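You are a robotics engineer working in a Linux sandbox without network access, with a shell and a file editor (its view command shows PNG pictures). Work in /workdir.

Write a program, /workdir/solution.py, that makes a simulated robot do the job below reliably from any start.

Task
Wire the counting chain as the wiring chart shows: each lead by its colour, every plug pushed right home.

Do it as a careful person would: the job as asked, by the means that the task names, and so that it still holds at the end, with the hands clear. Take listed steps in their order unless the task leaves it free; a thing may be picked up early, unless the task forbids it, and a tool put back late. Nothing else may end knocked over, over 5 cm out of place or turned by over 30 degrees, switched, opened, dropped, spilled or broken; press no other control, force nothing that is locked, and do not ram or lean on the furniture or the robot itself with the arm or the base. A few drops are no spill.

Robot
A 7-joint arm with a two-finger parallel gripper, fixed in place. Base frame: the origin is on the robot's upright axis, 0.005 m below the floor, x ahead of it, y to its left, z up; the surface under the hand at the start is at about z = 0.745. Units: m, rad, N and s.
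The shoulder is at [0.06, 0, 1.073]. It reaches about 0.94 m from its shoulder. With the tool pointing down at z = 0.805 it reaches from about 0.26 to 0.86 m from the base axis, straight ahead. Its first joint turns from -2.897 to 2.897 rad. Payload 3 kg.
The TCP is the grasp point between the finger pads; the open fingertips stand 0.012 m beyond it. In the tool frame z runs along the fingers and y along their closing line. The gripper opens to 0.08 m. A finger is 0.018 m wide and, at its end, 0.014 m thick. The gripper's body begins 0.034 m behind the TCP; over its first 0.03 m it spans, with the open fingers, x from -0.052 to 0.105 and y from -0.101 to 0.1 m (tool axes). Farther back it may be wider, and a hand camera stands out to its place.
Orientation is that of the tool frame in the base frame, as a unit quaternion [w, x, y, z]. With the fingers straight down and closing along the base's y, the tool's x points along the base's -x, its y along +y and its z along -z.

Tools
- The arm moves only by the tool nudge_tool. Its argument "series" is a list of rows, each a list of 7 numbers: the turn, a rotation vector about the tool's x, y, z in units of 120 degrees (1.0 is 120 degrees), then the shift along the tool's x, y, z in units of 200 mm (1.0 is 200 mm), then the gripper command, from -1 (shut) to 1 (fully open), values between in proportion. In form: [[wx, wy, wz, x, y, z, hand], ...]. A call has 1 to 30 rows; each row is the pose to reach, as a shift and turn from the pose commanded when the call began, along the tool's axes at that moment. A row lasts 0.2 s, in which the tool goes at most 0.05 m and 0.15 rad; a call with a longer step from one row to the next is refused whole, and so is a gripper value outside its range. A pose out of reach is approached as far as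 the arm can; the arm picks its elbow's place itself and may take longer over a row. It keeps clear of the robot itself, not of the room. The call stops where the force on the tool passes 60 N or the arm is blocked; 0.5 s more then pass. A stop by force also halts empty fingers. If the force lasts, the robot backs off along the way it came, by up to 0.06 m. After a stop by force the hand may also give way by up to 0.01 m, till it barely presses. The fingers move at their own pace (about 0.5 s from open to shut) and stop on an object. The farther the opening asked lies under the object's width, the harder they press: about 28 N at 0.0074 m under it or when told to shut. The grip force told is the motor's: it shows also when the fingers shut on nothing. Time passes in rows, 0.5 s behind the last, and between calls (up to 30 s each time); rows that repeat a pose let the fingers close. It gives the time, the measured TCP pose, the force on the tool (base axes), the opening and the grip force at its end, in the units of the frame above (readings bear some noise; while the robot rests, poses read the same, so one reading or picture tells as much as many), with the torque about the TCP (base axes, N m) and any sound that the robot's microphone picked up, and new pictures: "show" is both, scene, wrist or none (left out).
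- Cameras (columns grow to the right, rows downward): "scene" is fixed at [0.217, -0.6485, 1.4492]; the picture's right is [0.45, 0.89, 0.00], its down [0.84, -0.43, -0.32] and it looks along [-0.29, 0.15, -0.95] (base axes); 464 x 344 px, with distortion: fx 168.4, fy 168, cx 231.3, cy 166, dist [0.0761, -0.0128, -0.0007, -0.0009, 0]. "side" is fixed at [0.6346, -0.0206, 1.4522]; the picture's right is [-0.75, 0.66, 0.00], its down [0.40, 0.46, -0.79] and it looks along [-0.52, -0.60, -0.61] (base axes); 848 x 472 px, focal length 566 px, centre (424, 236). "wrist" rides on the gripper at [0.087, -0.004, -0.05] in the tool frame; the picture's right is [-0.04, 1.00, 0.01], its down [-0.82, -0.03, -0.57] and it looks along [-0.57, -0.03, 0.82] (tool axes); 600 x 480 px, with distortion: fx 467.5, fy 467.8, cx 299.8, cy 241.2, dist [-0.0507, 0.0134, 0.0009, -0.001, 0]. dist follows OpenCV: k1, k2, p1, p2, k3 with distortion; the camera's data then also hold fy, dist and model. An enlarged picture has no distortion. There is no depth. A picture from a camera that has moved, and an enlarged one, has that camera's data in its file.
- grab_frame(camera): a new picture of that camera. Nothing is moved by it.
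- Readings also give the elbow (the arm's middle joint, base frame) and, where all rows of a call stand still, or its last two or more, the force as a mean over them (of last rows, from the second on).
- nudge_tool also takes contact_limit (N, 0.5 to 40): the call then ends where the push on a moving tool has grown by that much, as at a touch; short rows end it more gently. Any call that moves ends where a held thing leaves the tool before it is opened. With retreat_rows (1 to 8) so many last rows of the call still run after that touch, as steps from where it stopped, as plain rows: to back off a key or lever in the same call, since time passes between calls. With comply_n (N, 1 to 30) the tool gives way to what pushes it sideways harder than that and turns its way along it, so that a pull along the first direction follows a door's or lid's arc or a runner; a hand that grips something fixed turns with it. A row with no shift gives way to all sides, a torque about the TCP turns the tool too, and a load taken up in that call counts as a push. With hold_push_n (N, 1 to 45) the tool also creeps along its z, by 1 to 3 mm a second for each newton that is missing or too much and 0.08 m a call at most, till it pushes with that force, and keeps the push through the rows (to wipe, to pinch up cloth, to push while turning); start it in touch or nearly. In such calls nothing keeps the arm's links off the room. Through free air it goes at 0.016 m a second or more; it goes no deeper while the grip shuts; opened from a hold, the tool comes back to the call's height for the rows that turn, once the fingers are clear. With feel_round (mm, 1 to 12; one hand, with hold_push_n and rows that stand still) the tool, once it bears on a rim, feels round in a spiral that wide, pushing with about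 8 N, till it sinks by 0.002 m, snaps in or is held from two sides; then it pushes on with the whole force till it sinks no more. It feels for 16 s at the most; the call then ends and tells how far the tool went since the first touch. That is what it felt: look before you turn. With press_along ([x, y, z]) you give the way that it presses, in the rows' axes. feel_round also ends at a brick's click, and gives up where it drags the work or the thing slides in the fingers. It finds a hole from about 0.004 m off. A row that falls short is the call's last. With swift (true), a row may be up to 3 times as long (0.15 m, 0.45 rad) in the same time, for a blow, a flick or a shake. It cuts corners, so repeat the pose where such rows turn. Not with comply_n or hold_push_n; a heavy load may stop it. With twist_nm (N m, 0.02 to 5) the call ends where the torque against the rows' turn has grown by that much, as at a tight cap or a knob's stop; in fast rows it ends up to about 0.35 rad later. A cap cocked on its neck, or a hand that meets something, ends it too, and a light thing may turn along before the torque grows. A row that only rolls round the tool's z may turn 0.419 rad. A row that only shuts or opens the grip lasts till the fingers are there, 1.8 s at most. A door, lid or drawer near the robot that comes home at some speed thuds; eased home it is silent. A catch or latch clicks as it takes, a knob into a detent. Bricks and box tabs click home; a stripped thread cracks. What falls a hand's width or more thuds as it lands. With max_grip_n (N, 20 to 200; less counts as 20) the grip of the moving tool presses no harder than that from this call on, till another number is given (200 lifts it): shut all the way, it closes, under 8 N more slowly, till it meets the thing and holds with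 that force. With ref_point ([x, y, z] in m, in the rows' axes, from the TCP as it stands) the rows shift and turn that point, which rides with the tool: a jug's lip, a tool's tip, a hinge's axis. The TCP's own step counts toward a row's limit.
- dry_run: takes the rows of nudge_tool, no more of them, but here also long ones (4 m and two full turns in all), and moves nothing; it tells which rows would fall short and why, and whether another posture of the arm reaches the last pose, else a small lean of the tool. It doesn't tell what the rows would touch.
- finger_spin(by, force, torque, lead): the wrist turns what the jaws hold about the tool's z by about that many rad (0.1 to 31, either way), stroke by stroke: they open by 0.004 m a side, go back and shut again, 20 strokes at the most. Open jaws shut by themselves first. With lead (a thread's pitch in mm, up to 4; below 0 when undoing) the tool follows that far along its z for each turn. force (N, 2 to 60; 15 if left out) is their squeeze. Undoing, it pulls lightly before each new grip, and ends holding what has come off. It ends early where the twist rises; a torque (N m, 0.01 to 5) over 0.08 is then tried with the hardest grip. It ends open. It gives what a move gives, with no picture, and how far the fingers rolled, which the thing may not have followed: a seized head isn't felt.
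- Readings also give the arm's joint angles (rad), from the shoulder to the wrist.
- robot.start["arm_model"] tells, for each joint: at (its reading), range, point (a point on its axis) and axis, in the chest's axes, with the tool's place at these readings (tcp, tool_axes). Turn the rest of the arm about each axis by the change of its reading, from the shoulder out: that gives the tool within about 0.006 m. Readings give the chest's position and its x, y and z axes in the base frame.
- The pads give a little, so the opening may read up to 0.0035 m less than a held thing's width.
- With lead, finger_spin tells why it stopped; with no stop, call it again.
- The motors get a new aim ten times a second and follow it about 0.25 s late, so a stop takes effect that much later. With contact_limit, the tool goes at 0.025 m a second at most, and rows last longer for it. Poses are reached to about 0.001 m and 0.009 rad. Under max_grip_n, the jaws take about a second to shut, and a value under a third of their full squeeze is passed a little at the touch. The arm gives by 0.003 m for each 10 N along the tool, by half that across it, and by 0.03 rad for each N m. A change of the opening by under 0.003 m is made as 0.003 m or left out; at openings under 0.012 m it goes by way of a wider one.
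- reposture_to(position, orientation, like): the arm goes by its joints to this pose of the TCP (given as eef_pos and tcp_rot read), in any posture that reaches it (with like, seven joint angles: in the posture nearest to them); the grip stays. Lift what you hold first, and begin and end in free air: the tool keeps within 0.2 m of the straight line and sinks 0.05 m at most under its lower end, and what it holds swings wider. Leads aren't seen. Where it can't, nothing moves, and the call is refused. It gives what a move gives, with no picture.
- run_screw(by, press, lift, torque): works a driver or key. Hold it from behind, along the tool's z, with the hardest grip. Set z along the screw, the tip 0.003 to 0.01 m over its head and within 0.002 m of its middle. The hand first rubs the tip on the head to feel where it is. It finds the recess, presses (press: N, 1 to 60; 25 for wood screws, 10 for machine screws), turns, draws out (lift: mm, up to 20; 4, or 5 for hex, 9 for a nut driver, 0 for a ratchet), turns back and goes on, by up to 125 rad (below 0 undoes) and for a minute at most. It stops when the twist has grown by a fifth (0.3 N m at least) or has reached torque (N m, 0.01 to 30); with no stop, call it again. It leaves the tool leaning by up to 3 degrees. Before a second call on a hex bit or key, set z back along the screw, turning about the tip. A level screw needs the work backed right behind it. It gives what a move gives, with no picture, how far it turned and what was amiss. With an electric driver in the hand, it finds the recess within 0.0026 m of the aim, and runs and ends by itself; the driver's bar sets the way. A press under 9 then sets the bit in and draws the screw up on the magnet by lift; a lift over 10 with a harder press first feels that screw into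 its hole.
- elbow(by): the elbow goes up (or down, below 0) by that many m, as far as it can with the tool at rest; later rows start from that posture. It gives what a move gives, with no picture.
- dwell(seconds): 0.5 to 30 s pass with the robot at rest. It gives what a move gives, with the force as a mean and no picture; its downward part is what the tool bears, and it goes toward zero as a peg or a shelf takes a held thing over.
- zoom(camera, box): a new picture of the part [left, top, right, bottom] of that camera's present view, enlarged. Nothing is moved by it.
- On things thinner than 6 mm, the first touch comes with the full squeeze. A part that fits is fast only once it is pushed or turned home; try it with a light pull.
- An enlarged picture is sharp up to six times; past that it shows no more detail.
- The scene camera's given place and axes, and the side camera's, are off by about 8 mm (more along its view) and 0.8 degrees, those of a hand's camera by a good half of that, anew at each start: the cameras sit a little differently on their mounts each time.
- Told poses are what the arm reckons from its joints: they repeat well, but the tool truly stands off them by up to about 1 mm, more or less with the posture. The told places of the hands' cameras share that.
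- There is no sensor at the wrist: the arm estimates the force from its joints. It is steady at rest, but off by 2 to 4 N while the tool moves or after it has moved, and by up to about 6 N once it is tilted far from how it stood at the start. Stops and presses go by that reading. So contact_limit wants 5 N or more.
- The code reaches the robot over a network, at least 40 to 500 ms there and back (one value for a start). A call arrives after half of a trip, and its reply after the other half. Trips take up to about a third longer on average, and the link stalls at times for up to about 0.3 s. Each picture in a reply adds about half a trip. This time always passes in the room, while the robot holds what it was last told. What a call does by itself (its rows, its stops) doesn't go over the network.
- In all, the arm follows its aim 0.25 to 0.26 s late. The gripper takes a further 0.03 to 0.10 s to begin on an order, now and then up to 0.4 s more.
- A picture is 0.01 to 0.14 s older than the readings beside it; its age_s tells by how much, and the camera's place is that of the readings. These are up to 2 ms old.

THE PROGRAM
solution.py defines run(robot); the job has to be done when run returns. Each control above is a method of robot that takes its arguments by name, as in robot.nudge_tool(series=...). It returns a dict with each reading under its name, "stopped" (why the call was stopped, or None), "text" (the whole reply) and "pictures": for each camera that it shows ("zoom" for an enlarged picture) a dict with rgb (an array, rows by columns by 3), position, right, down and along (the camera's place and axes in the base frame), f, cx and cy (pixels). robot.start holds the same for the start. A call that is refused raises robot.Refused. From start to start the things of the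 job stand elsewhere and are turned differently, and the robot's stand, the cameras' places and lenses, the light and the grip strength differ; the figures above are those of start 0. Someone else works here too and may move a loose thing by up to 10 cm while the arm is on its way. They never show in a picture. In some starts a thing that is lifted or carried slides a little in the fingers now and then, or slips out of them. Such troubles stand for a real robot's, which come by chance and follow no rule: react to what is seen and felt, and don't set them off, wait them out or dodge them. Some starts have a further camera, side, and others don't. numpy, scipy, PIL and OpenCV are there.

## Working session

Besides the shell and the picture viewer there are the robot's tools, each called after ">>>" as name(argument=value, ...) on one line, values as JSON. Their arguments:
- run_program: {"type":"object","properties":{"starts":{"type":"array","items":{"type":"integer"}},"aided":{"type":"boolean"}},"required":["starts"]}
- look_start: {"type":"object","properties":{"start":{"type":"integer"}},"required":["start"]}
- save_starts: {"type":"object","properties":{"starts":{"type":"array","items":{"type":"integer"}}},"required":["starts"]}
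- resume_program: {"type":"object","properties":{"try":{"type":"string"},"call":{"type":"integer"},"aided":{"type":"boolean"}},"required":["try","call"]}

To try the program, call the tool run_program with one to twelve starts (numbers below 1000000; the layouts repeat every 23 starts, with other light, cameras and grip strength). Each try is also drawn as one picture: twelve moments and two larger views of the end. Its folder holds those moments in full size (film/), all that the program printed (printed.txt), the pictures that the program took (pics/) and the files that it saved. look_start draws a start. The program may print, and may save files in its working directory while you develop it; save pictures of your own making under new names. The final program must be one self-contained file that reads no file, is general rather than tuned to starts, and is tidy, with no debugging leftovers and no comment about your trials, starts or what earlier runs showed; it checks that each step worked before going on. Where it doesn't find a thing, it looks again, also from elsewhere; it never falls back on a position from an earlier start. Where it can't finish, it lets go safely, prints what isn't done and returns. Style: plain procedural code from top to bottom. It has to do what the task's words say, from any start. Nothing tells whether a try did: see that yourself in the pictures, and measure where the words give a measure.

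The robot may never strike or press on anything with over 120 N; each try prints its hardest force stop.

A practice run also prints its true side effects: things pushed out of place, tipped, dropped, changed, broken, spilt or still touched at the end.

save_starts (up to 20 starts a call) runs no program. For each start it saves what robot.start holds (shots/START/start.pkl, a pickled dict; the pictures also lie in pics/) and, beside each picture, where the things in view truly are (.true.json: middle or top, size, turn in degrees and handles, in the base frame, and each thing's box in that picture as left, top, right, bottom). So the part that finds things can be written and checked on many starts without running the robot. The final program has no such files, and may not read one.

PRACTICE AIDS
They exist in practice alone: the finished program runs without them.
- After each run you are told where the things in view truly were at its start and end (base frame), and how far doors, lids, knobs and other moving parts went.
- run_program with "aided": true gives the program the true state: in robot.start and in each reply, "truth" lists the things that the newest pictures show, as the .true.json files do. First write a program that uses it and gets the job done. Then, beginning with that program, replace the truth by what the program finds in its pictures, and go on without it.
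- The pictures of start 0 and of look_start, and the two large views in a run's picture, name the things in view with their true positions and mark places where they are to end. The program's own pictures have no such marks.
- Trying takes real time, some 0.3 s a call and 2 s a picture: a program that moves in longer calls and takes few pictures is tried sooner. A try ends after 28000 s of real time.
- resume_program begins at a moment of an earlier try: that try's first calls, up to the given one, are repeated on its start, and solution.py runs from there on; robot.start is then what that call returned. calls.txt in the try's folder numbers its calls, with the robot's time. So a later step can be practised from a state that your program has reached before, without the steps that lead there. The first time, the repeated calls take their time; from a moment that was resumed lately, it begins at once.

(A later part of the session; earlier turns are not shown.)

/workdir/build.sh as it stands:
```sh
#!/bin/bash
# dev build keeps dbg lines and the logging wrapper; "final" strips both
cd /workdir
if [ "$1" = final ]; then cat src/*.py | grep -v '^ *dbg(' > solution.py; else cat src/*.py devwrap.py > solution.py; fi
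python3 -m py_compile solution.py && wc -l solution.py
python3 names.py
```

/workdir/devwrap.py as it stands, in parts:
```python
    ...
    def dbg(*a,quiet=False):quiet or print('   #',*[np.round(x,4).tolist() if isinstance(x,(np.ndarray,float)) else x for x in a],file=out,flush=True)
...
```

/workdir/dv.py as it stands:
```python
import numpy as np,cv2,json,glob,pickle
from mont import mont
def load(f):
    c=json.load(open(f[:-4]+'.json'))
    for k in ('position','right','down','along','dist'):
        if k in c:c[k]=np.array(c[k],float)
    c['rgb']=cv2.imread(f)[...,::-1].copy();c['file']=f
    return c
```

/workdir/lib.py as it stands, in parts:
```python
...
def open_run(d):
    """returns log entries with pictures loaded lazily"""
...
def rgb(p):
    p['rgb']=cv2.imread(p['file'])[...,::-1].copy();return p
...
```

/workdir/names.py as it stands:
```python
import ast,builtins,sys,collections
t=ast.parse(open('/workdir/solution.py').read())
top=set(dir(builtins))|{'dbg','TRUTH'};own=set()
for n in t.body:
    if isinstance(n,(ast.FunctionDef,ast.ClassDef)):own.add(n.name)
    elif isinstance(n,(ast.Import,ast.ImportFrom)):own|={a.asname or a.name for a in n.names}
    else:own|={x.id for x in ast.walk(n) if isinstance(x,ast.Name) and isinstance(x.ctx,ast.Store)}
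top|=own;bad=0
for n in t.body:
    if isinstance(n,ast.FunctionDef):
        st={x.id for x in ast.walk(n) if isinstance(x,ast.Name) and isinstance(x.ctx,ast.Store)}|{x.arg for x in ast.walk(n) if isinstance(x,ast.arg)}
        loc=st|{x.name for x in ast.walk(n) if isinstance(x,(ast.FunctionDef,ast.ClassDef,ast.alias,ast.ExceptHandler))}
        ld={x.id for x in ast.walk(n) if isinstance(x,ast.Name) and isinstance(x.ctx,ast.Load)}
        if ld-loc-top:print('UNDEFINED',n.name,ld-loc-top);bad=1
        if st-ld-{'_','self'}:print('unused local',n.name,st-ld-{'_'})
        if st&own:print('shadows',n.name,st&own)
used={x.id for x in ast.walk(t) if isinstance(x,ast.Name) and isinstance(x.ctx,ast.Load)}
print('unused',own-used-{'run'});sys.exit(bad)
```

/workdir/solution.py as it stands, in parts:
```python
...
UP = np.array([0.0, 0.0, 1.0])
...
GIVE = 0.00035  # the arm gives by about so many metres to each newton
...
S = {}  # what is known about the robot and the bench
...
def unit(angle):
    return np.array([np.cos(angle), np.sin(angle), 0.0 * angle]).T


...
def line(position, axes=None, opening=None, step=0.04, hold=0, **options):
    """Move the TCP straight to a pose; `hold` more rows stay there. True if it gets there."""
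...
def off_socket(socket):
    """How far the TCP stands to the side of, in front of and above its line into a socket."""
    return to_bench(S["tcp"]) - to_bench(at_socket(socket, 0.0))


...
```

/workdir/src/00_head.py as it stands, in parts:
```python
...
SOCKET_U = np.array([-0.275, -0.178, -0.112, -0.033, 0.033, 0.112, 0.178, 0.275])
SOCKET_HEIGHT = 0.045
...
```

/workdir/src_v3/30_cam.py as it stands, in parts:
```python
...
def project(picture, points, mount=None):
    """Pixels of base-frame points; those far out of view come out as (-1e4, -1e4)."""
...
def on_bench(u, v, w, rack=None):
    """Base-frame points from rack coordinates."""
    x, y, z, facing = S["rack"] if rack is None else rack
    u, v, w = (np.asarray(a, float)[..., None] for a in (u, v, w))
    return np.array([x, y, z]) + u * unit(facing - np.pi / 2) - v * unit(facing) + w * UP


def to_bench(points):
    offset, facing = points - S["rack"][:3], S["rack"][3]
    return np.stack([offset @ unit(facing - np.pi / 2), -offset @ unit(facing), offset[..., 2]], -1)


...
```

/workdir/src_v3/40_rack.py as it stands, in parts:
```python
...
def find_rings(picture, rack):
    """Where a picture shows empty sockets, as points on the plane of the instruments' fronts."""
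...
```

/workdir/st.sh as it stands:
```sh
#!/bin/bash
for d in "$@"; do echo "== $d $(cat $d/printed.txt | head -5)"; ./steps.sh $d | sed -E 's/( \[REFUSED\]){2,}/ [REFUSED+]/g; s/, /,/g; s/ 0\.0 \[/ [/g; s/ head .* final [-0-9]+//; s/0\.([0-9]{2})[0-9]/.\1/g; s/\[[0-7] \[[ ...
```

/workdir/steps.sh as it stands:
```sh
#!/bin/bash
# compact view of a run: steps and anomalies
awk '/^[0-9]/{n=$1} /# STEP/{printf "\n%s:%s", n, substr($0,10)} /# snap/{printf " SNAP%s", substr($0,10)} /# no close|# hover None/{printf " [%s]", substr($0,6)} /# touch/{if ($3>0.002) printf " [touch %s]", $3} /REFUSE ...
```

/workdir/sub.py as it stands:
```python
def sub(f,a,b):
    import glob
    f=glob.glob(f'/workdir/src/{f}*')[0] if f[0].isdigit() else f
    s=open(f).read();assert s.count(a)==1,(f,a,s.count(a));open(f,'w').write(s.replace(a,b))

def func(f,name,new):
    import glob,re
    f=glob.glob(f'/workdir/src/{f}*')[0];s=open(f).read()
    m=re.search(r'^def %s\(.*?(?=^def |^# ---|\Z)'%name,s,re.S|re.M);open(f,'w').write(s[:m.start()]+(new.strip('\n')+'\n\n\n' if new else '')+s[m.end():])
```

View /workdir/v/check2313.png

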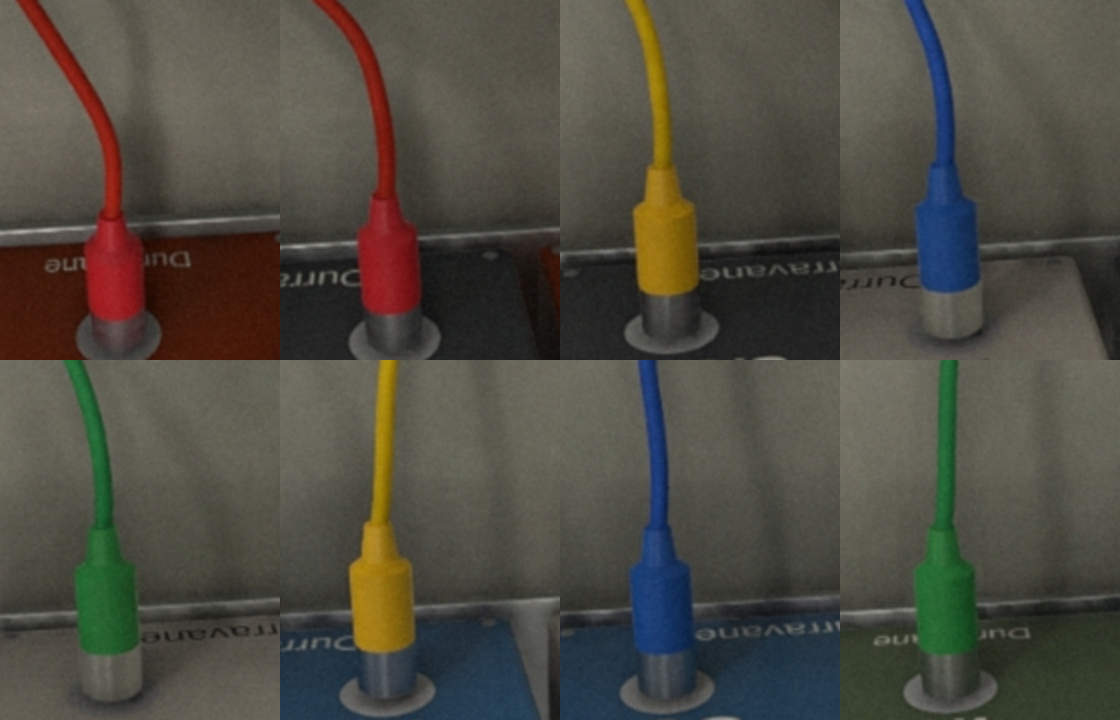

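```bash
cd /workdir && cat > snapq.py <<'EOF'
import re,glob,sys,numpy as np
U=np.array([-275,-178,-112,-33,33,112,178,275])
rows=[]
for d in sys.argv[1:]:
    L=open(d+'/dev.txt').read().split('\n');seq={};cur=[]
    chk={}
    for l in L:
        m=re.search(r'p=\[([-\d.]+), ([-\d.]+), ([-\d.]+)\] F=\[([-\d.]+), ([-\d.]+)',l)
        if m and ('<press<' in l or '<bottom' in l or '<let_go<' in l and 'grip' not in l):
            cur.append((float(m[2]),float(m[5]),'heard: snap' in l))
            if 'let_go' in l: seq[abs(U-float(m[1])).argmin()]=cur;cur=[]
        elif m: cur=[]
        m=re.match(r'   # NOTE (\d) \[([-\d.]+), ([-\d.]+)\]',l)
        if m: chk[int(m[1])]=float(m[3])
    med=np.median(list(chk.values()))
    for k,c in seq.items():
        i=[j for j,x in enumerate(c) if x[2]]
        if i and k in chk: rows.append((chk[k]-med,d[-4:],k,c[max(0,i[0]-1):]))
rows.sort(reverse=True)
for r in rows[:14]+rows[-5:]: print('%.1f'%r[0],r[1],r[2],' '.join('%.1f/%.0f%s'%(a,b,'*'*s) for a,b,s in r[3]))
a=np.array([(r[0],len(r[3])>3) for r in rows])
for f in (0,1):print('more push after snap',f,(a[:,1]==f).sum(),np.percentile(a[a[:,1]==f,0],[5,50,80,95]).round(2) if (a[:,1]==f).any() else '')
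EOF
python3 snapq.py runs/01[78]_start*
```

```text
1.8 t135 0 31.0/22 28.4/22* 28.5/-3
1.7 t144 3 32.8/18 29.5/17* 29.6/2
1.6 t125 5 32.5/18 29.3/18* 29.4/5
1.5 t145 4 31.5/19 28.7/20* 28.5/0
1.5 t143 2 29.9/21 28.4/21* 28.5/0
1.4 t146 5 32.5/16 29.5/16* 29.5/0
1.3 t137 3 28.5/29 27.7/31* 27.8/-0
1.1 t140 4 31.7/18 27.9/14* 27.9/23 28.1/-0
1.1 t137 7 30.8/15 27.5/16* 27.5/1
1.1 t134 4 30.7/22 28.7/20* 28.1/-1
1.0 t143 1 29.5/18 28.2/16* 28.3/-1
1.0 t124 0 29.4/13 27.7/14* 27.6/18 27.7/0
0.9 t128 4 29.7/7 27.0/8* 26.7/16 26.7/3
0.9 t139 3 28.1/14 26.7/14* 26.4/17 26.5/1
-1.1 t133 0 31.4/28 26.8/22* 26.9/2
-1.1 t134 2 29.9/21 28.1/20* 28.2/-3
-1.3 t139 7 28.1/11 25.9/13* 25.9/20 25.9/1
-1.4 t139 5 30.0/13 28.0/14* 27.3/14 27.2/20 27.4/-0
-2.0 t124 2 30.1/13 28.0/16* 27.9/20 27.9/2
more push after snap 0 76 [-0.62  0.1   0.7   1.5 ]
more push after snap 1 116 [-0.75 -0.05  0.2   0.62]
```

```bash
cd /workdir && python3 - <<'EOF'
from sub import *
func('70','press','''
def bottom_out(socket, deepest):
    """A plug snaps a little short of home: push on until it goes no further."""
    for _ in range(4):
        depth = off_socket(socket)[1]
        if S["stopped"] or depth < deepest or np.linalg.norm(S["force"] - S["unloaded"]) > 48:
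            break
        line(S["aim"][0] + 0.0025 * unit(S["rack"][3]), step=0.006, hold=2)
        if depth - off_socket(socket)[1] < 0.0005:
            break


def press(socket, push, lever=0.0, height=0.0, deepest=0.023):
    """Push the held plug with this force, giving way to the sides; up to `lever` newtons urge it into line.

    True once it has snapped home."""
    facing = S["rack"][3]
    frame, steps = np.array([unit(facing), unit(facing - np.pi / 2), UP]), np.array([0.003, 0.002, 0.002])
    for count in range(10):
        aside, depth, higher = off_socket(socket)
        wanted = np.r_[push, np.clip([-aside / 0.0003, (height - higher) / 0.0001], -lever, lever)]
        lacking = wanted - frame @ (S["unloaded"] - S["force"])
        settled = count and np.abs(lacking).max() < 3.5
        if settled or S["snapped"] or S["stopped"] or depth < deepest or np.hypot(aside, higher) > 0.011:
            break
        line(S["aim"][0] + np.clip(GIVE * lacking, -steps, steps) @ frame, step=0.006, hold=2)
    if S["snapped"]:
        bottom_out(socket, deepest)
    dbg('snap' if S["snapped"] else 'NOTE', push, lever, (1000 * off_socket(socket)).round(1))
    return S["snapped"]
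''')
EOF
./build.sh final; awk 'length>120{print FILENAME": "FNR": "length}' solution.py; ./build.sh
```

```text
1361 solution.py
unused set()
1429 solution.py
unused local run {'start', 'self', 'Refused'}
unused set()
```

>>> run_program(starts=[2305,2323,130,2302,2304,2306,2308,2310,2312,2314,2316,2318])

```text
start 2305: the program ran to its end; ended at 1770 s after 968 calls; force stops 0; side effects: none; picture: runs/020_start2305/film.png
truly, at the start (base frame, m): red lead middle [0.646, 0.248, 0.743]; red plug middle [0.677, 0.471, 0.747], turned -10.0 degrees; red plug middle [0.614, 0.025, 0.747], turned 176.0 degrees; yellow lead middle [0.685, 0.09, 0.744]; yellow plug middle [0.691, 0.311, 0.747], turned -85.0 degrees; yellow plug middle [0.737, -0.114, 0.747], turned 18.0 degrees; blue lead middle [0.55, 0.099, 0.743]; blue plug middle [0.449, 0.269, 0.747], turned -100.0 degrees; blue plug middle [0.543, -0.119, 0.747], turned -19.0 degrees; green lead middle [0.663, 0.072, 0.743]; green plug middle [0.713, 0.29, 0.747], turned 34.0 degrees; green plug middle [0.663, -0.145, 0.747], turned -165.0 degrees
truly, at the end (base frame, m): red lead middle [0.673, 0.366, 0.764]; red plug middle [0.788, 0.323, 0.785], turned 35.0 degrees; red plug middle [0.792, 0.42, 0.785], turned 177.0 degrees; yellow lead middle [0.672, 0.157, 0.759]; yellow plug middle [0.784, 0.258, 0.785], turned -91.0 degrees; yellow plug middle [0.773, 0.034, 0.785], turned -92.0 degrees; blue lead middle [0.666, 0.08, 0.758]; blue plug middle [0.77, -0.032, 0.784], turned -29.0 degrees; blue plug middle [0.781, 0.179, 0.785], turned 114.0 degrees; green lead middle [0.668, -0.007, 0.76]; green plug middle [0.766, -0.129, 0.785], turned -120.0 degrees; green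 plug middle [0.777, 0.113, 0.785], turned 109.0 degrees

start 2323: the program ran to its end; ended at 962 s after 453 calls; force stops 0; side effects: none; picture: runs/020_start2323/film.png
truly, at the start (base frame, m): red lead middle [0.114, -0.613, 0.748]; red plug middle [0.32, -0.609, 0.752], turned 138.0 degrees; red plug middle [-0.096, -0.62, 0.752], turned 116.0 degrees; yellow lead middle [0.219, -0.669, 0.748]; yellow plug middle [0.444, -0.653, 0.752], turned -91.0 degrees; yellow plug middle [-0.005, -0.686, 0.752], turned -100.0 degrees; blue lead middle [0.129, -0.437, 0.748]; blue plug middle [0.349, -0.46, 0.752], turned -122.0 degrees; blue plug middle [-0.094, -0.421, 0.752], turned -113.0 degrees; green lead middle [0.28, -0.563, 0.748]; green plug middle [0.502, -0.544, 0.752], turned -158.0 degrees; green plug middle [0.074, -0.634, 0.752], turned -155.0 degrees; sample vial middle [-0.587, -0.553, 0.989], turned 120.0 degrees
truly, at the end (base frame, m): red lead middle [0.398, -0.571, 0.768]; red plug middle [0.366, -0.692, 0.79], turned 3.0 degrees; red plug middle [0.463, -0.685, 0.79], turned 4.0 degrees; yellow lead middle [0.176, -0.598, 0.764]; yellow plug middle [0.301, -0.696, 0.79], turned -118.0 degrees; yellow plug middle [0.077, -0.711, 0.79], turned 4.0 degrees; blue lead middle [0.105, -0.599, 0.766]; blue plug middle [0.222, -0.7, 0.79], turned -81.0 degrees; blue plug middle [0.011, -0.716, 0.79], turned 18.0 degrees; green lead middle [0.025, -0.611, 0.765]; green plug middle [0.156, -0.706, 0.79], turned -93.0 degrees; green plug middle [-0.086, -0.722, 0.79], turned 89.0 degrees

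start 130: the program ran to its end; ended at 1014 s after 494 calls; force stops 0; side effects: none; picture: runs/020_start130/film.png
truly, at the start (base frame, m): red lead middle [0.547, 0.136, 0.736]; red plug middle [0.534, 0.339, 0.738], turned -48.0 degrees; red plug middle [0.593, -0.068, 0.738], turned -27.0 degrees; yellow lead middle [0.659, 0.185, 0.734]; yellow plug middle [0.647, 0.39, 0.738], turned -36.0 degrees; yellow plug middle [0.739, -0.021, 0.738], turned -168.0 degrees; blue lead middle [0.498, 0.286, 0.734]; blue plug middle [0.439, 0.502, 0.738], turned -157.0 degrees; blue plug middle [0.557, 0.069, 0.738], turned -74.0 degrees; green lead middle [0.517, 0.108, 0.735]; green plug middle [0.551, 0.297, 0.738], turned -64.0 degrees; green plug middle [0.508, -0.113, 0.738], turned 179.0 degrees; sample vial middle [0.56, -0.597, 0.975], turned -76.0 degrees
truly, at the end (base frame, m): red lead middle [0.617, 0.382, 0.75]; red plug middle [0.724, 0.374, 0.776], turned -40.0 degrees; red plug middle [0.72, 0.471, 0.776], turned -97.0 degrees; yellow lead middle [0.625, 0.184, 0.749]; yellow plug middle [0.736, 0.084, 0.776], turned 34.0 degrees; yellow plug middle [0.726, 0.308, 0.775], turned 177.0 degrees; blue lead middle [0.625, 0.115, 0.751]; blue plug middle [0.73, 0.229, 0.776], turned 31.0 degrees; blue plug middle [0.739, 0.018, 0.775], turned -177.0 degrees; green lead middle [0.634, 0.034, 0.752]; green plug middle [0.743, -0.079, 0.776], turned 43.0 degrees; green plug middle [0.733, 0.163, 0.776], turned 118.0 degrees

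start 2302: the program ran to its end; ended at 851 s after 404 calls; force stops 0; side effects: none; picture: runs/020_start2302/film.png
truly, at the start (base frame, m): red lead middle [-0.043, -0.547, 0.745]; red plug middle [0.174, -0.561, 0.749], turned -117.0 degrees; red plug middle [-0.253, -0.608, 0.749], turned -93.0 degrees; yellow lead middle [0.065, -0.609, 0.745]; yellow plug middle [0.282, -0.616, 0.749], turned 108.0 degrees; yellow plug middle [-0.124, -0.675, 0.749], turned -65.0 degrees; blue lead middle [-0.054, -0.504, 0.746]; blue plug middle [0.168, -0.506, 0.749], turned -90.0 degrees; blue plug middle [-0.273, -0.503, 0.749], turned 150.0 degrees; green lead middle [0.213, -0.691, 0.745]; green plug middle [0.429, -0.649, 0.749], turned 154.0 degrees; green plug middle [-0.004, -0.652, 0.749], turned -109.0 degrees
truly, at the end (base frame, m): red lead middle [0.309, -0.61, 0.761]; red plug middle [0.359, -0.732, 0.787], turned -22.0 degrees; red plug middle [0.262, -0.724, 0.787], turned 83.0 degrees; yellow lead middle [0.085, -0.604, 0.763]; yellow plug middle [-0.027, -0.704, 0.787], turned -49.0 degrees; yellow plug middle [0.197, -0.72, 0.787], turned 37.0 degrees; blue lead middle [0.023, -0.598, 0.764]; blue plug middle [-0.093, -0.699, 0.787], turned -37.0 degrees; blue plug middle [0.118, -0.714, 0.787], turned 86.0 degrees; green lead middle [-0.062, -0.597, 0.76]; green plug middle [-0.189, -0.692, 0.787], turned -41.0 degrees; green plug middle [0.052, -0.709, 0.787], turned -3.0 degrees

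start 2304: the program ran to its end; ended at 925 s after 510 calls; force stops 0; side effects: none; picture: runs/020_start2304/film.png
truly, at the start (base frame, m): red lead middle [0.61, 0.147, 0.743]; red plug middle [0.658, 0.359, 0.748], turned -139.0 degrees; red plug middle [0.616, -0.062, 0.748], turned -152.0 degrees; yellow lead middle [0.683, 0.311, 0.743]; yellow plug middle [0.704, 0.535, 0.748], turned 145.0 degrees; yellow plug middle [0.635, 0.093, 0.748], turned -23.0 degrees; blue lead middle [0.517, 0.168, 0.745]; blue plug middle [0.462, 0.383, 0.748], turned 17.0 degrees; blue plug middle [0.576, -0.046, 0.748], turned -151.0 degrees; green lead middle [0.513, 0.195, 0.746]; green plug middle [0.534, 0.413, 0.748], turned -179.0 degrees; green plug middle [0.514, -0.026, 0.748], turned 3.0 degrees
truly, at the end (base frame, m): red lead middle [0.596, 0.483, 0.761]; red plug middle [0.71, 0.546, 0.786], turned 79.0 degrees; red plug middle [0.717, 0.449, 0.785], turned 157.0 degrees; yellow lead middle [0.625, 0.258, 0.761]; yellow plug middle [0.723, 0.383, 0.786], turned -56.0 degrees; yellow plug middle [0.74, 0.16, 0.785], turned 176.0 degrees; blue lead middle [0.629, 0.184, 0.762]; blue plug middle [0.729, 0.305, 0.786], turned -85.0 degrees; blue plug middle [0.746, 0.094, 0.785], turned 163.0 degrees; green lead middle [0.642, 0.101, 0.762]; green plug middle [0.753, -0.002, 0.786], turned -65.0 degrees; green plug middle [0.734, 0.239, 0.786], turned 148.0 degrees

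start 2306: the program ran to its end; ended at 848 s after 415 calls; force stops 0; side effects: none; picture: runs/020_start2306/film.png
truly, at the start (base frame, m): red lead middle [0.606, 0.163, 0.753]; red plug middle [0.599, 0.383, 0.756], turned -16.0 degrees; red plug middle [0.588, -0.059, 0.756], turned 142.0 degrees; yellow lead middle [0.7, 0.331, 0.752]; yellow plug middle [0.66, 0.547, 0.756], turned -89.0 degrees; yellow plug middle [0.709, 0.107, 0.756], turned -176.0 degrees; blue lead middle [0.575, 0.067, 0.755]; blue plug middle [0.507, 0.281, 0.756], turned -152.0 degrees; blue plug middle [0.643, -0.143, 0.756], turned -3.0 degrees; green lead middle [0.65, 0.268, 0.753]; green plug middle [0.754, 0.464, 0.756], turned -123.0 degrees; green plug middle [0.628, 0.056, 0.756], turned -71.0 degrees
truly, at the end (base frame, m): red lead middle [0.649, 0.391, 0.769]; red plug middle [0.763, 0.345, 0.794], turned -55.0 degrees; red plug middle [0.769, 0.442, 0.794], turned 104.0 degrees; yellow lead middle [0.646, 0.171, 0.767]; yellow plug middle [0.759, 0.279, 0.794], turned -43.0 degrees; yellow plug middle [0.746, 0.056, 0.794], turned -168.0 degrees; blue lead middle [0.639, 0.098, 0.77]; blue plug middle [0.754, 0.2, 0.794], turned -7.0 degrees; blue plug middle [0.742, -0.01, 0.794], turned 149.0 degrees; green lead middle [0.64, 0.019, 0.768]; green plug middle [0.736, -0.107, 0.794], turned -73.0 degrees; green plug middle [0.75, 0.134, 0.794], turned 112.0 degrees

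start 2308: the program ran to its end; ended at 1061 s after 486 calls; force stops 0; side effects: none; picture: runs/020_start2308/film.png
truly, at the start (base frame, m): red lead middle [0.039, -0.657, 0.753]; red plug middle [0.259, -0.699, 0.756], turned 77.0 degrees; red plug middle [-0.174, -0.594, 0.756], turned -129.0 degrees; yellow lead middle [0.095, -0.655, 0.752]; yellow plug middle [0.316, -0.641, 0.756], turned -99.0 degrees; yellow plug middle [-0.127, -0.675, 0.756], turned 92.0 degrees; blue lead middle [0.07, -0.421, 0.752]; blue plug middle [0.288, -0.436, 0.756], turned 68.0 degrees; blue plug middle [-0.126, -0.498, 0.756], turned -69.0 degrees; green lead middle [0.182, -0.557, 0.752]; green plug middle [0.39, -0.504, 0.756], turned 119.0 degrees; green plug middle [-0.031, -0.511, 0.756], turned -117.0 degrees
truly, at the end (base frame, m): red lead middle [0.391, -0.62, 0.77]; red plug middle [0.447, -0.74, 0.795], turned -5.0 degrees; red plug middle [0.35, -0.733, 0.794], turned 49.0 degrees; yellow lead middle [0.171, -0.614, 0.768]; yellow plug middle [0.285, -0.728, 0.794], turned -64.0 degrees; yellow plug middle [0.061, -0.712, 0.794], turned 167.0 degrees; blue lead middle [0.101, -0.605, 0.772]; blue plug middle [-0.005, -0.707, 0.794], turned -93.0 degrees; blue plug middle [0.206, -0.722, 0.794], turned 23.0 degrees; green lead middle [0.02, -0.605, 0.771]; green plug middle [0.14, -0.717, 0.795], turned 176.0 degrees; green plug middle [-0.101, -0.7, 0.794], turned 44.0 degrees

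start 2310: the program ran to its end; ended at 890 s after 522 calls; force stops 0; side effects: none; picture: runs/020_start2310/film.png
truly, at the start (base frame, m): red lead middle [0.55, 0.109, 0.736]; red plug middle [0.615, 0.317, 0.74], turned -41.0 degrees; red plug middle [0.565, -0.111, 0.74], turned -171.0 degrees; yellow lead middle [0.702, 0.162, 0.736]; yellow plug middle [0.689, 0.383, 0.74], turned 6.0 degrees; yellow plug middle [0.633, -0.043, 0.74], turned -46.0 degrees; blue lead middle [0.416, 0.23, 0.736]; blue plug middle [0.353, 0.437, 0.74], turned -2.0 degrees; blue plug middle [0.439, 0.01, 0.74], turned -153.0 degrees; green lead middle [0.484, 0.227, 0.736]; green plug middle [0.488, 0.437, 0.74], turned -154.0 degrees; green plug middle [0.519, 0.029, 0.74], turned 15.0 degrees
truly, at the end (base frame, m): red lead middle [0.593, 0.412, 0.753]; red plug middle [0.711, 0.466, 0.778], turned -28.0 degrees; red plug middle [0.712, 0.369, 0.778], turned -89.0 degrees; yellow lead middle [0.611, 0.186, 0.751]; yellow plug middle [0.719, 0.079, 0.778], turned -44.0 degrees; yellow plug middle [0.714, 0.302, 0.778], turned 121.0 degrees; blue lead middle [0.609, 0.11, 0.753]; blue plug middle [0.716, 0.224, 0.778], turned -12.0 degrees; blue plug middle [0.72, 0.013, 0.778], turned 168.0 degrees; green lead middle [0.615, 0.031, 0.757]; green plug middle [0.722, -0.084, 0.778], turned 87.0 degrees; green plug middle [0.717, 0.157, 0.778], turned 123.0 degrees

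start 2312: the program ran to its end; ended at 871 s after 469 calls; force stops 0; side effects: none; picture: runs/020_start2312/film.png
truly, at the start (base frame, m): red lead middle [0.658, 0.1, 0.734]; red plug middle [0.622, 0.294, 0.738], turned -136.0 degrees; red plug middle [0.62, -0.112, 0.738], turned -166.0 degrees; yellow lead middle [0.705, 0.252, 0.734]; yellow plug middle [0.632, 0.458, 0.738], turned -130.0 degrees; yellow plug middle [0.764, 0.039, 0.738], turned -148.0 degrees; blue lead middle [0.534, 0.04, 0.735]; blue plug middle [0.538, 0.256, 0.738], turned -179.0 degrees; blue plug middle [0.533, -0.176, 0.738], turned -145.0 degrees; green lead middle [0.539, 0.117, 0.735]; green plug middle [0.575, 0.331, 0.738], turned -152.0 degrees; green plug middle [0.537, -0.096, 0.738], turned 133.0 degrees
truly, at the end (base frame, m): red lead middle [0.669, 0.334, 0.751]; red plug middle [0.789, 0.39, 0.776], turned 40.0 degrees; red plug middle [0.786, 0.293, 0.776], turned 144.0 degrees; yellow lead middle [0.673, 0.113, 0.751]; yellow plug middle [0.776, 0.003, 0.776], turned 37.0 degrees; yellow plug middle [0.784, 0.227, 0.776], turned 89.0 degrees; blue lead middle [0.668, 0.046, 0.75]; blue plug middle [0.781, 0.148, 0.776], turned -41.0 degrees; blue plug middle [0.774, -0.063, 0.776], turned 141.0 degrees; green lead middle [0.67, -0.035, 0.753]; green plug middle [0.771, -0.16, 0.776], turned -70.0 degrees; green plug middle [0.779, 0.082, 0.776], turned 119.0 degrees

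start 2314: the program ran to its end; ended at 898 s after 477 calls; force stops 0; side effects: none; picture: runs/020_start2314/film.png
truly, at the start (base frame, m): red lead middle [0.66, 0.153, 0.742]; red plug middle [0.693, 0.362, 0.745], turned -162.0 degrees; red plug middle [0.572, -0.051, 0.745], turned 7.0 degrees; yellow lead middle [0.592, 0.228, 0.74]; yellow plug middle [0.596, 0.425, 0.745], turned -50.0 degrees; yellow plug middle [0.709, 0.05, 0.745], turned -133.0 degrees; blue lead middle [0.369, 0.123, 0.741]; blue plug middle [0.422, 0.326, 0.745], turned -33.0 degrees; blue plug middle [0.451, -0.061, 0.745], turned -114.0 degrees; green lead middle [0.515, 0.212, 0.74]; green plug middle [0.473, 0.424, 0.745], turned -145.0 degrees; green plug middle [0.544, -0.005, 0.745], turned -157.0 degrees
truly, at the end (base frame, m): red lead middle [0.604, 0.448, 0.758]; red plug middle [0.72, 0.509, 0.783], turned 52.0 degrees; red plug middle [0.723, 0.412, 0.783], turned 116.0 degrees; yellow lead middle [0.626, 0.223, 0.756]; yellow plug middle [0.73, 0.122, 0.783], turned -67.0 degrees; yellow plug middle [0.724, 0.346, 0.783], turned 97.0 degrees; blue lead middle [0.618, 0.164, 0.757]; blue plug middle [0.726, 0.267, 0.782], turned -24.0 degrees; blue plug middle [0.732, 0.056, 0.782], turned 177.0 degrees; green lead middle [0.628, 0.071, 0.758]; green plug middle [0.728, 0.201, 0.783], turned -88.0 degrees; green plug middle [0.735, -0.041, 0.783], turned 116.0 degrees

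start 2316: the program ran to its end; ended at 855 s after 392 calls; force stops 0; side effects: none; picture: runs/020_start2316/film.png
truly, at the start (base frame, m): red lead middle [0.08, -0.576, 0.746]; red plug middle [0.283, -0.539, 0.75], turned 148.0 degrees; red plug middle [-0.138, -0.547, 0.75], turned 94.0 degrees; yellow lead middle [0.249, -0.669, 0.746]; yellow plug middle [0.465, -0.645, 0.75], turned -97.0 degrees; yellow plug middle [0.029, -0.678, 0.75], turned -96.0 degrees; blue lead middle [0.061, -0.476, 0.746]; blue plug middle [0.283, -0.503, 0.75], turned -162.0 degrees; blue plug middle [-0.145, -0.398, 0.75], turned -123.0 degrees; green lead middle [0.07, -0.636, 0.747]; green plug middle [0.29, -0.646, 0.75], turned -101.0 degrees; green plug middle [-0.152, -0.606, 0.75], turned 83.0 degrees
truly, at the end (base frame, m): red lead middle [0.374, -0.611, 0.763]; red plug middle [0.43, -0.731, 0.788], turned -30.0 degrees; red plug middle [0.333, -0.728, 0.788], turned 83.0 degrees; yellow lead middle [0.143, -0.618, 0.763]; yellow plug middle [0.043, -0.719, 0.788], turned -72.0 degrees; yellow plug middle [0.267, -0.726, 0.788], turned 7.0 degrees; blue lead middle [0.08, -0.611, 0.764]; blue plug middle [0.188, -0.724, 0.788], turned -163.0 degrees; blue plug middle [-0.023, -0.718, 0.788], turned 166.0 degrees; green lead middle [0.0, -0.615, 0.762]; green plug middle [-0.12, -0.715, 0.787], turned -91.0 degrees; green plug middle [0.122, -0.722, 0.788], turned 149.0 degrees

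start 2318: the program ran to its end; ended at 929 s after 454 calls; force stops 0; side effects: none; picture: runs/020_start2318/film.png
truly, at the start (base frame, m): red lead middle [0.242, -0.651, 0.752]; red plug middle [0.448, -0.658, 0.756], turned 137.0 degrees; red plug middle [0.024, -0.633, 0.756], turned -140.0 degrees; yellow lead middle [0.135, -0.547, 0.752]; yellow plug middle [0.334, -0.609, 0.756], turned -139.0 degrees; yellow plug middle [-0.063, -0.586, 0.756], turned -81.0 degrees; blue lead middle [0.082, -0.446, 0.752]; blue plug middle [0.306, -0.461, 0.756], turned 107.0 degrees; blue plug middle [-0.13, -0.408, 0.756], turned -138.0 degrees; green lead middle [0.121, -0.496, 0.752]; green plug middle [0.306, -0.507, 0.756], turned 134.0 degrees; green plug middle [-0.073, -0.492, 0.756], turned 122.0 degrees
truly, at the end (base frame, m): red lead middle [0.393, -0.577, 0.768]; red plug middle [0.449, -0.695, 0.793], turned -90.0 degrees; red plug middle [0.352, -0.693, 0.794], turned 0.0 degrees; yellow lead middle [0.162, -0.587, 0.768]; yellow plug middle [0.286, -0.693, 0.794], turned -20.0 degrees; yellow plug middle [0.062, -0.689, 0.794], turned 75.0 degrees; blue lead middle [0.094, -0.582, 0.769]; blue plug middle [0.207, -0.691, 0.793], turned -110.0 degrees; blue plug middle [-0.004, -0.688, 0.794], turned 77.0 degrees; green lead middle [0.017, -0.585, 0.768]; green plug middle [-0.101, -0.687, 0.794], turned -31.0 degrees; green plug middle [0.141, -0.691, 0.794], turned 56.0 degrees
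```

```bash
cd /workdir; python3 snapq.py runs/020_start* | sed -n '1,7p;20,21p'; ./st.sh runs/020_start2305 runs/020_start130 | sed -E 's/SNAP 19 \[[-0-9.,]+\]/S/g; s/ \[REFUSED\+?\]//g; s/( \[35[^]]*\]\]){3}/ [35..]/g' | cut -c1-330
```

```text
1.8 2305 6 33.0/16 29.9/15* 29.9/22 30.0/1
1.5 2323 3 25.5/20 21.0/15* 21.0/0
1.4 t130 2 24.1/21 20.5/18* 20.6/-0
1.4 2305 7 32.2/22 30.2/20* 30.2/24 30.2/0
1.2 2314 6 30.1/15 29.2/15* 28.5/20 28.4/29 28.6/0
1.0 2302 1 29.5/20 26.0/17* 25.6/22 25.7/0
0.9 2318 0 31.1/32 28.3/32* 27.4/33 27.3/41 27.4/1
more push after snap 0 3 [0.01 1.45 1.48 1.5 ]
more push after snap 1 93 [-0.83  0.    0.31  0.87]
== runs/020_start2305 
30: yellow draw 1.9 s 25 [.21,.07] [.30,.17] [w 1.7]
51: red 1 [-.31,.12] 85 [-.39,.36] 111 [touch .003] [19 [2.7,30.1,-0.4]] SNAP 26 [2.7,25.6,-0.5]
97: red 0 [-0.39,.36] 119 [touch .007] [no touch]
116: red 0 [-0.39,.36] 119 [touch .003] [19 [-2.2,34.2,0.2]] [26 [-2.2,34.2,0.3]] [22 16 [-0.7,34.1,0.2]] [35..] [44 [-0.3,34.0,1.3]] [not in 4 .019]
171: red draw 1.3 s 15 [-.35,.34] [-.28,.36] [w 1.7]
192: red 0 [-.32,.38] 117 [raised]
207: red 0 [-.32,.38] 117 [raised]
222: red draw 0.9 s 15 [-.28,.36] [-.34,.32] [w 1.7]
243: red 0 [-.38,0.32] 90 [raised]
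258: yellow 5 [.36,.17] -82 [-.17,.29] 94 [19 [1.8,34.9,0.9]] [26 [1.8,34.3,1.2]] [22 16 [1.5,34.2,0.8]] [35..] [44 [1.5,33.1,1.4]] [not in 10 .019]
324: green 4 [.29,.11] -73 [.36,.18] -65 [19 [2.0,35.5,-1.1]] [19 [2.1,35.1,-2.3]] [19 [0.0,40.7,4.2]] [19 [1.9,34.9,-2.6]] [26 [2.0,33.5,-2.7]] [22 16 [1.3,33.0,0.2]] SNAP 35 [1.7,29.3,0.1]
402: green 7 [0.35,.18] -65 [19 [1.9,34.7,2.2]] SNAP 26 [2.2,30.2,2.3]
437: blue 3 [.27,.23] -97 [.27,.28] -94 [19 [2.0,33.5,-0.4]] SNAP 26 [2.0,28.7,-0.6]
509: blue 6 [.25,0.32] -108 [19 [1.8,33.0,0.1]] SNAP 26 [2.0,29.9,0.5]
543: yellow 2 [.35,0.28] -45 [.19,.25] -83 [19 [2.8,32.8,-1.2]] [26 [2.7,30.9,-1.0]] [22 16 [2.4,30.7,-0.7]] SNAP 35 [2.5,27.9,-0.6]
616: yellow 5 [.17,.25] -62 [19 [1.8,35.6,0.2]] [19 [0.4,41.0,-3.2]] [19 [1.9,35.9,0.5]] [26 [1.9,34.1,0.6]] [22 16 [1.7,34.1,0.4]] SNAP 35 [1.9,30.2,0.4]
667: red 0 [-.38,.31] 90 [raised]
680: red draw 0.9 s -19 [-.37,.31] [-.33,.38] [w 12.6]
700: red 0 [-0.35,.39] 126 [touch .005] [no touch]
718: red 0 [-0.35,.39] 126 [touch .004] [19 [-1.3,34.5,-0.2]] [26 [-1.4,34.5,-0.1]] [22 16 [-1.1,34.5,0.0]] [35..] [44 [0.5,24.8,-11.9]] [not in 4 .019] [taut [0.7,-0.9,9.5]]
774: red draw 0.9 s -19 [-.34,.39] [-.39,.33] [w 12.9]
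793: red 0 [-0.41,.34] 114 [touch .004] [19 [-2.8,34.0,-1.0]] [26 [-3.2,33.8,-1.3]] [22 16 [-2.5,33.9,-0.5]] [35..] [44 [-2.6,33.8,-0.8]] [shoulder 0.0 False]
843: red 0 [-.28,.02] -12 [19 [-2.1,36.8,-1.0]] [19 [-2.3,36.7,-4.4]] [19 [-1.7,36.7,3.0]] [19 [-1.3,36.7,-8.3]] [19 [3.7,30.8,-1.7]] SNAP 26 [3.6,25.7,-1.3] -1.9 -1.8 -1.1 -0.7 -0.3 -0.0 1.3 0.9
real time 2334 cpu 37
== runs/020_start130 
30: yellow 5 [-.19,.08] 56 [-.15,.32] 100 S
81: yellow 2 [-.14,.32] 108 [19 [-0.4,31.8,-2.5]] [26 [-0.3,25.2,-1.9]] [22 16 [-0.1,24.1,-0.1]] SNAP 35 [-0.1,20.5,0.3]
121: red 1 [-0.15,.20] 39 [-.39,.36] 111 S
171: red 0 [-.37,.34] 84 [19 [-0.4,22.9,-2.5]] [26 [-0.4,22.9,-2.5]] [22 16 [-0.4,22.9,-2.5]] [35..] [44 [-0.4,22.9,-2.5]] [not in 4 .016]
217: red 0 [-.36,.34] 86 S
254: green 4 [.29,.24] -99 [.33,.25] -83 S
325: green 7 [.33,.23] -120 S
362: blue 3 [-.31,.28] 102 [.27,.25] -83 S
415: blue 6 [0.27,.25] -88 [19 [0.1,30.5,-1.5]] SNAP 26 [-0.2,22.3,-1.3] 0.3 -0.3 1.7 0.1 0.3 0.2 0.8 -0.1
real time 1449 cpu 16
```

```bash
cd /workdir && for d in runs/020_start*; do echo "$d: $(grep '# NOTE' $d/dev.txt | grep -v 'NOTE [0-9]' | grep -v 'NOTE w' | sed 's/ *# NOTE //' | cut -c1-24 | tr '\n' ';')"; done
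```

```text
runs/020_start130: not in 4 0.0126;
runs/020_start2302: 
runs/020_start2304: 
runs/020_start2305: no touch;not in 4 0.0129;raised;raised;raised;not in 10 0.0129;raised;no touch;not in 4 0.0129;taut [0.7, -0.9, 9.5];shoulder 0.0 False;
runs/020_start2306: 
runs/020_start2308: 
runs/020_start2310: 
runs/020_start2312: 
runs/020_start2314: 
runs/020_start2316: 
runs/020_start2318: 
runs/020_start2323: missing;missing;
```

```bash
cd /workdir && cat > cal.py <<'EOF'
from lib import *
def rings_report(d,verbose=True):
    L,pics=open_run(d)
    views=[rgb(p) for p in pics if 'survey_rack' in p['stack']][1:]
    out=[]
    for p in views:
        r=find_rings(p,S['rack']);px=project(p,r);so=project(p,on_bench(SOCKET_U,0,SOCKET_HEIGHT))
        k=np.linalg.norm(px[:,None]-so,axis=2).argmin(1) if len(r) else []
        out.append(' '.join('%d(%.1f,%.1f)'%(j,*(a-so[j])) for j,a in sorted(zip(k,px),key=lambda t:t[0])) if verbose else ''.join(str(j) for j in sorted(k)))
    print(d[-9:],'mount',(S['mount'][:3]*1000).round(1),np.degrees(S['mount'][3:]).round(2),[l.strip() for l in open(d+'/dev.txt') if '# table' in l],'' if verbose else out)
    if verbose:
        for o,p in zip(out,views):print('  ',p['file'][-13:],p.get('age_s'),o)
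    return L,pics,views
if __name__=='__main__':
    for d in sys.argv[1:]:rings_report(d,len(sys.argv)==2)
EOF
python3 cal.py runs/020_start2305; python3 cal.py runs/020_start* ; python3 - <<'EOF'
from lib import *
L,pics=open_run('runs/020_start2305')
P=np.array([[0.792,0.42,0.785],[0.788,0.323,0.785],[0.784,0.258,0.785],[0.781,0.179,0.785],[0.777,0.113,0.785],[0.773,0.034,0.785],[0.77,-0.032,0.784],[0.766,-0.129,0.785]])
b=to_bench(P);b[:,0]-=SOCKET_U;print((b*1000).round(1).T)
EOF
```

```text
start2305 mount [0.3 3.3 6.2] [ 0.27 -0.32 -0.52] ['# table 0.0007'] 
   006_wrist.png 0.021 1(0.4,0.0) 2(0.5,0.1) 3(0.4,0.0) 4(0.4,0.1) 5(0.2,0.1) 6(-0.1,0.1)
   009_wrist.png 0.026 0(-0.3,0.2) 1(-0.1,0.2) 2(-0.2,0.1) 3(-0.4,-0.1)
   013_wrist.png 0.04 0(-1.3,-0.8) 1(-0.1,-0.7) 2(0.2,-0.6)
   016_wrist.png 0.045 4(-0.4,0.8) 5(-0.2,0.2) 6(-0.2,-0.0) 7(-0.4,-0.2)
   020_wrist.png 0.05 5(0.9,-0.0) 6(0.8,0.2) 7(0.0,0.4)
_start130 mount [-0.1 -6.  -6.7] [-0.11  0.22  0.19] ['# table -0.0013'] ['123456', '01234', '0123', '34567', '4567']
start2302 mount [ 2.3  4.2 -4.1] [ 0.12  0.24 -0.17] ['# table 0.0006'] ['123456', '01234', '012', '34567', '4567']
start2304 mount [ 5.1 -6.  12.1] [0.1  0.25 0.11] ['# table -0.0016'] ['123456', '01234', '0123', '34567', '4567']
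start2305 mount [0.3 3.3 6.2] [ 0.27 -0.32 -0.52] ['# table 0.0007'] ['123456', '0123', '012', '4567', '567']
start2306 mount [ 5.  -3.2  5. ] [ 0.19 -0.18 -0.4 ] ['# table -0.0003'] ['123456', '0123', '012', '34567', '4567']
start2308 mount [2.6 4.  1.4] [ 0.06 -0.57  0.07] ['# table 0.0008'] ['123456', '0123', '012', '4567', '567']
start2310 mount [ 5.4 -0.7  2. ] [ 0.39 -0.48  0.55] ['# table 0.0002'] ['123456', '0123', '012', '34567', '567']
start2312 mount [0.9 0.7 2.4] [-0.34 -0.04  0.17] ['# table -0.0001'] ['123456', '01234', '0123', '34567', '4567']
start2314 mount [-2.7  2.   1.8] [ 0.16 -0.13  0.05] ['# table 0.0005'] ['123456', '01234', '0123', '34567', '4567']
start2316 mount [ 0.6  1.5 -3.3] [0.29 0.63 0.32] ['# table 0.0012'] ['123456', '01234', '012', '4567', '567']
start2318 mount [ 2.9  4.4 -4.5] [0.18 0.42 0.24] ['# table 0.0022'] ['123456', '0123', '012', '34567', '567']
start2323 mount [ 5.4 -1.1 -2.6] [-0.37  0.3   0.38] ['# table -0.0011'] ['123456', '0123', '012', '4567', '567']
[[ 2.5  2.6  1.7  1.8  1.9  2.   2.1  2.1]
 [ 8.9  8.7  9.8  9.3 10.4 10.9 11.  10.7]
 [44.9 44.9 44.9 44.9 44.9 44.9 43.9 44.9]]
```

```bash
cd /workdir && python3 -c "
import json
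t=json.load(open('shots/5/pics/000_scene.true.json'))['things'];print([x['name'] for x in t])"; cat runs/020_start2305/pics/006_wrist.json | tr -d ' \n' | cut -c1-500; echo; cat > cal2.py <<'EOF'
from lib import *
import re
# collect ring sightings and the felt truth (TCP at each snap) of every dev run
D={}
for d in sorted(glob.glob('runs/01[78]_start*')+glob.glob('runs/020_start*')):
    L,pics=open_run(d)
    views=[rgb(p) for p in pics if 'survey_rack' in p['stack']][1:]
    extra=[rgb(p) for p in pics if 'overview' in p['stack']][:2]
    pairs=[]
    for n,p in enumerate(views+extra):
        r=find_rings(p,S['rack']);px=project(p,r);so=project(p,on_bench(SOCKET_U,0,SOCKET_HEIGHT))
        q={k:v for k,v in p.items() if k!='rgb'}
        for a in px:
            j=np.linalg.norm(a-so,axis=1).argmin()
            if np.linalg.norm(a-so[j])<6:pairs.append((n,q,a,j))
    felt=[];chk=[];touch=[]
    for i,(name,kw,r,st) in enumerate(L['log']):
        if st[:3]==['line','let_go','plug_in']:felt.append(np.array(r['eef_pos']))
    T=open(d+'/dev.txt').read()
    chk=np.array([[float(x) for x in m] for m in re.findall(r'# NOTE (\d) \[([-\d.]+), ([-\d.]+)\]',T)])
    hov=[float(m) for m in re.findall(r'# hover \[[-\d.]+, [-\d.]+, ([-\d.]+)\]',T)]
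    touch=[float(m) for m in re.findall(r'# touch ([-\d.e]+)',T)]
    b=to_bench(np.array(felt));k=abs(b[:,:1]-SOCKET_U).argmin(1);du=(b[:,0]-SOCKET_U[k])*1000
    res=[project(q,on_bench(SOCKET_U[j:j+1],0,SOCKET_HEIGHT))[0]-a for n,q,a,j in pairs if n<5]
    print(d[5:8],d.split('start')[1],'rms %.2f'%np.sqrt(np.mean(np.square(res))),'du %.1f±%.1f'%(np.median(du),du.std()),'chk v %.1f slope %.1f'%tuple(np.polyfit(SOCKET_U[chk[:,0].astype(int)]/.275,chk[:,2],1)[::-1]),'hover %.1f..%.1f'%(1000*min(hov),1000*max(hov)),'touch %.1f..%.1f'%(1000*min(touch),1000*max(touch)),'far',sum(n>=5 for n,*_ in pairs))
    D[d]=dict(pairs=pairs,felt=np.array(felt),rack=S['rack'].copy(),mount=S['mount'].copy())
pickle.dump(D,open('v/cal.pkl','wb'))
EOF
python3 cal2.py
```

```text
['red lead', 'red plug', 'red plug', 'yellow lead', 'yellow plug', 'yellow plug', 'blue lead', 'blue plug', 'blue plug', 'green lead', 'green plug', 'green plug', 'sample vial']
{"position":[0.5935,0.1577,1.0711],"right":[-0.0119,0.9996,-0.0247],"down":[0.8259,0.0237,0.5632],"along":[0.5636,-0.0137,-0.8259],"f":491.2,"cx":302.8,"cy":243.0,"fy":491.7,"dist":[-0.0887,0.0276,-0.0016,-0.0008,0],"model":"radial","age_s":0.021}

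017 124 rms 0.16 du 1.0±0.2 chk v -0.2 slope 0.2 hover 6.0..8.2 touch -0.2..-0.0 far 13
017 125 rms 0.14 du -0.1±0.2 chk v 0.5 slope -0.3 hover 6.7..8.0 touch -0.1..0.2 far 12
017 126 rms 0.29 du -0.4±0.2 chk v -0.2 slope 0.0 hover 6.5..7.5 touch -0.5..-0.1 far 12
017 127 rms 0.21 du 0.9±0.2 chk v 0.4 slope 0.3 hover 6.9..8.0 touch -0.2..0.3 far 12
017 128 rms 0.12 du 0.3±0.2 chk v 0.3 slope 0.1 hover 6.5..9.1 touch -0.1..0.3 far 12
017 129 rms 0.27 du -1.1±0.4 chk v 0.0 slope -0.5 hover 6.0..7.0 touch -0.7..0.5 far 11
017 130 rms 0.16 du -0.9±0.1 chk v 0.4 slope 0.0 hover 6.7..7.5 touch -0.2..-0.0 far 13
017 131 rms 0.18 du 0.5±0.2 chk v -0.0 slope 0.0 hover 5.9..7.3 touch -0.7..0.2 far 13
017 132 rms 0.17 du -0.3±0.3 chk v 0.3 slope 0.2 hover 6.6..7.6 touch -0.3..0.3 far 12
017 133 rms 0.46 du 0.0±0.3 chk v -0.1 slope 0.7 hover 6.4..8.5 touch -0.4..0.8 far 11
017 134 rms 0.14 du -0.4±0.2 chk v -0.1 slope 0.1 hover 6.7..7.7 touch -0.2..0.3 far 12
017 135 rms 0.15 du -0.6±0.2 chk v 0.4 slope -0.4 hover 6.9..7.9 touch -0.5..0.1 far 13
018 136 rms 0.20 du 0.0±0.2 chk v -0.3 slope 0.3 hover 7.2..9.9 touch -0.2..0.2 far 13
018 137 rms 0.16 du 0.2±0.1 chk v 0.0 slope 0.2 hover 6.9..7.9 touch -0.3..0.1 far 13
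018 138 rms 0.18 du 0.3±0.1 chk v -0.3 slope -0.3 hover 7.0..7.7 touch -0.4..-0.1 far 13
018 139 rms 0.22 du -0.6±0.2 chk v 0.8 slope -0.8 hover 6.6..8.0 touch -0.6..1.1 far 12
018 140 rms 0.24 du 0.8±0.3 chk v 0.4 slope 0.2 hover 6.0..7.5 touch -0.3..0.2 far 14
018 141 rms 0.21 du -0.2±0.3 chk v 1.0 slope -0.2 hover 6.2..7.2 touch -0.3..0.4 far 13
018 142 rms 0.15 du -0.1±0.2 chk v -0.4 slope -0.0 hover 7.5..8.6 touch -0.0..0.2 far 11
018 143 rms 0.21 du 0.6±0.1 chk v 0.1 slope -0.0 hover 5.8..7.3 touch -0.9..0.2 far 12
018 144 rms 0.43 du 0.0±0.3 chk v 1.2 slope -0.1 hover 5.5..7.0 touch -0.4..3.1 far 12
018 145 rms 0.24 du -0.4±0.1 chk v 0.6 slope 0.0 hover 6.5..9.9 touch -0.7..0.5 far 12
018 146 rms 0.29 du 0.6±0.4 chk v -0.5 slope 0.7 hover 7.6..8.3 touch -0.6..0.7 far 14
018 147 rms 0.13 du -0.5±0.2 chk v 0.2 slope 0.1 hover 7.2..8.1 touch -0.4..0.2 far 12
020 130 rms 0.17 du -0.4±0.1 chk v 0.4 slope -0.1 hover 6.7..7.6 touch -0.4..0.1 far 13
020 2302 rms 0.33 du -0.3±0.1 chk v 0.1 slope -0.2 hover 6.3..7.6 touch -0.5..0.2 far 11
020 2304 rms 0.13 du -0.3±0.3 chk v 0.2 slope -0.0 hover 7.0..7.5 touch -0.3..0.1 far 14
020 2305 rms 0.42 du 2.1±1.6 chk v -0.5 slope 1.7 hover 5.9..9.2 touch -2.1..2.7 far 11
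020 2306 rms 0.19 du 1.0±0.2 chk v -0.4 slope 0.7 hover 6.8..7.7 touch -1.0..1.1 far 13
020 2308 rms 0.21 du 0.0±0.1 chk v 0.2 slope -0.2 hover 6.5..7.4 touch -0.1..-0.0 far 11
020 2310 rms 0.29 du 0.7±0.1 chk v 0.2 slope 0.5 hover 7.0..7.6 touch -0.2..0.1 far 11
020 2312 rms 0.13 du 0.1±0.1 chk v 0.1 slope 0.4 hover 6.8..7.6 touch -0.4..0.1 far 14
020 2314 rms 0.14 du 0.1±0.1 chk v 0.6 slope 0.3 hover 6.5..8.1 touch -0.2..0.4 far 14
020 2316 rms 0.23 du -0.5±0.1 chk v 0.6 slope 0.1 hover 6.7..7.8 touch -0.2..0.3 far 11
020 2318 rms 0.36 du -0.5±0.3 chk v -0.3 slope -0.5 hover 7.5..8.1 touch -0.5..0.2 far 13
020 2323 rms 0.25 du 0.1±0.3 chk v 0.9 slope 0.1 hover 5.8..6.7 touch -0.7..-0.3 far 12
```

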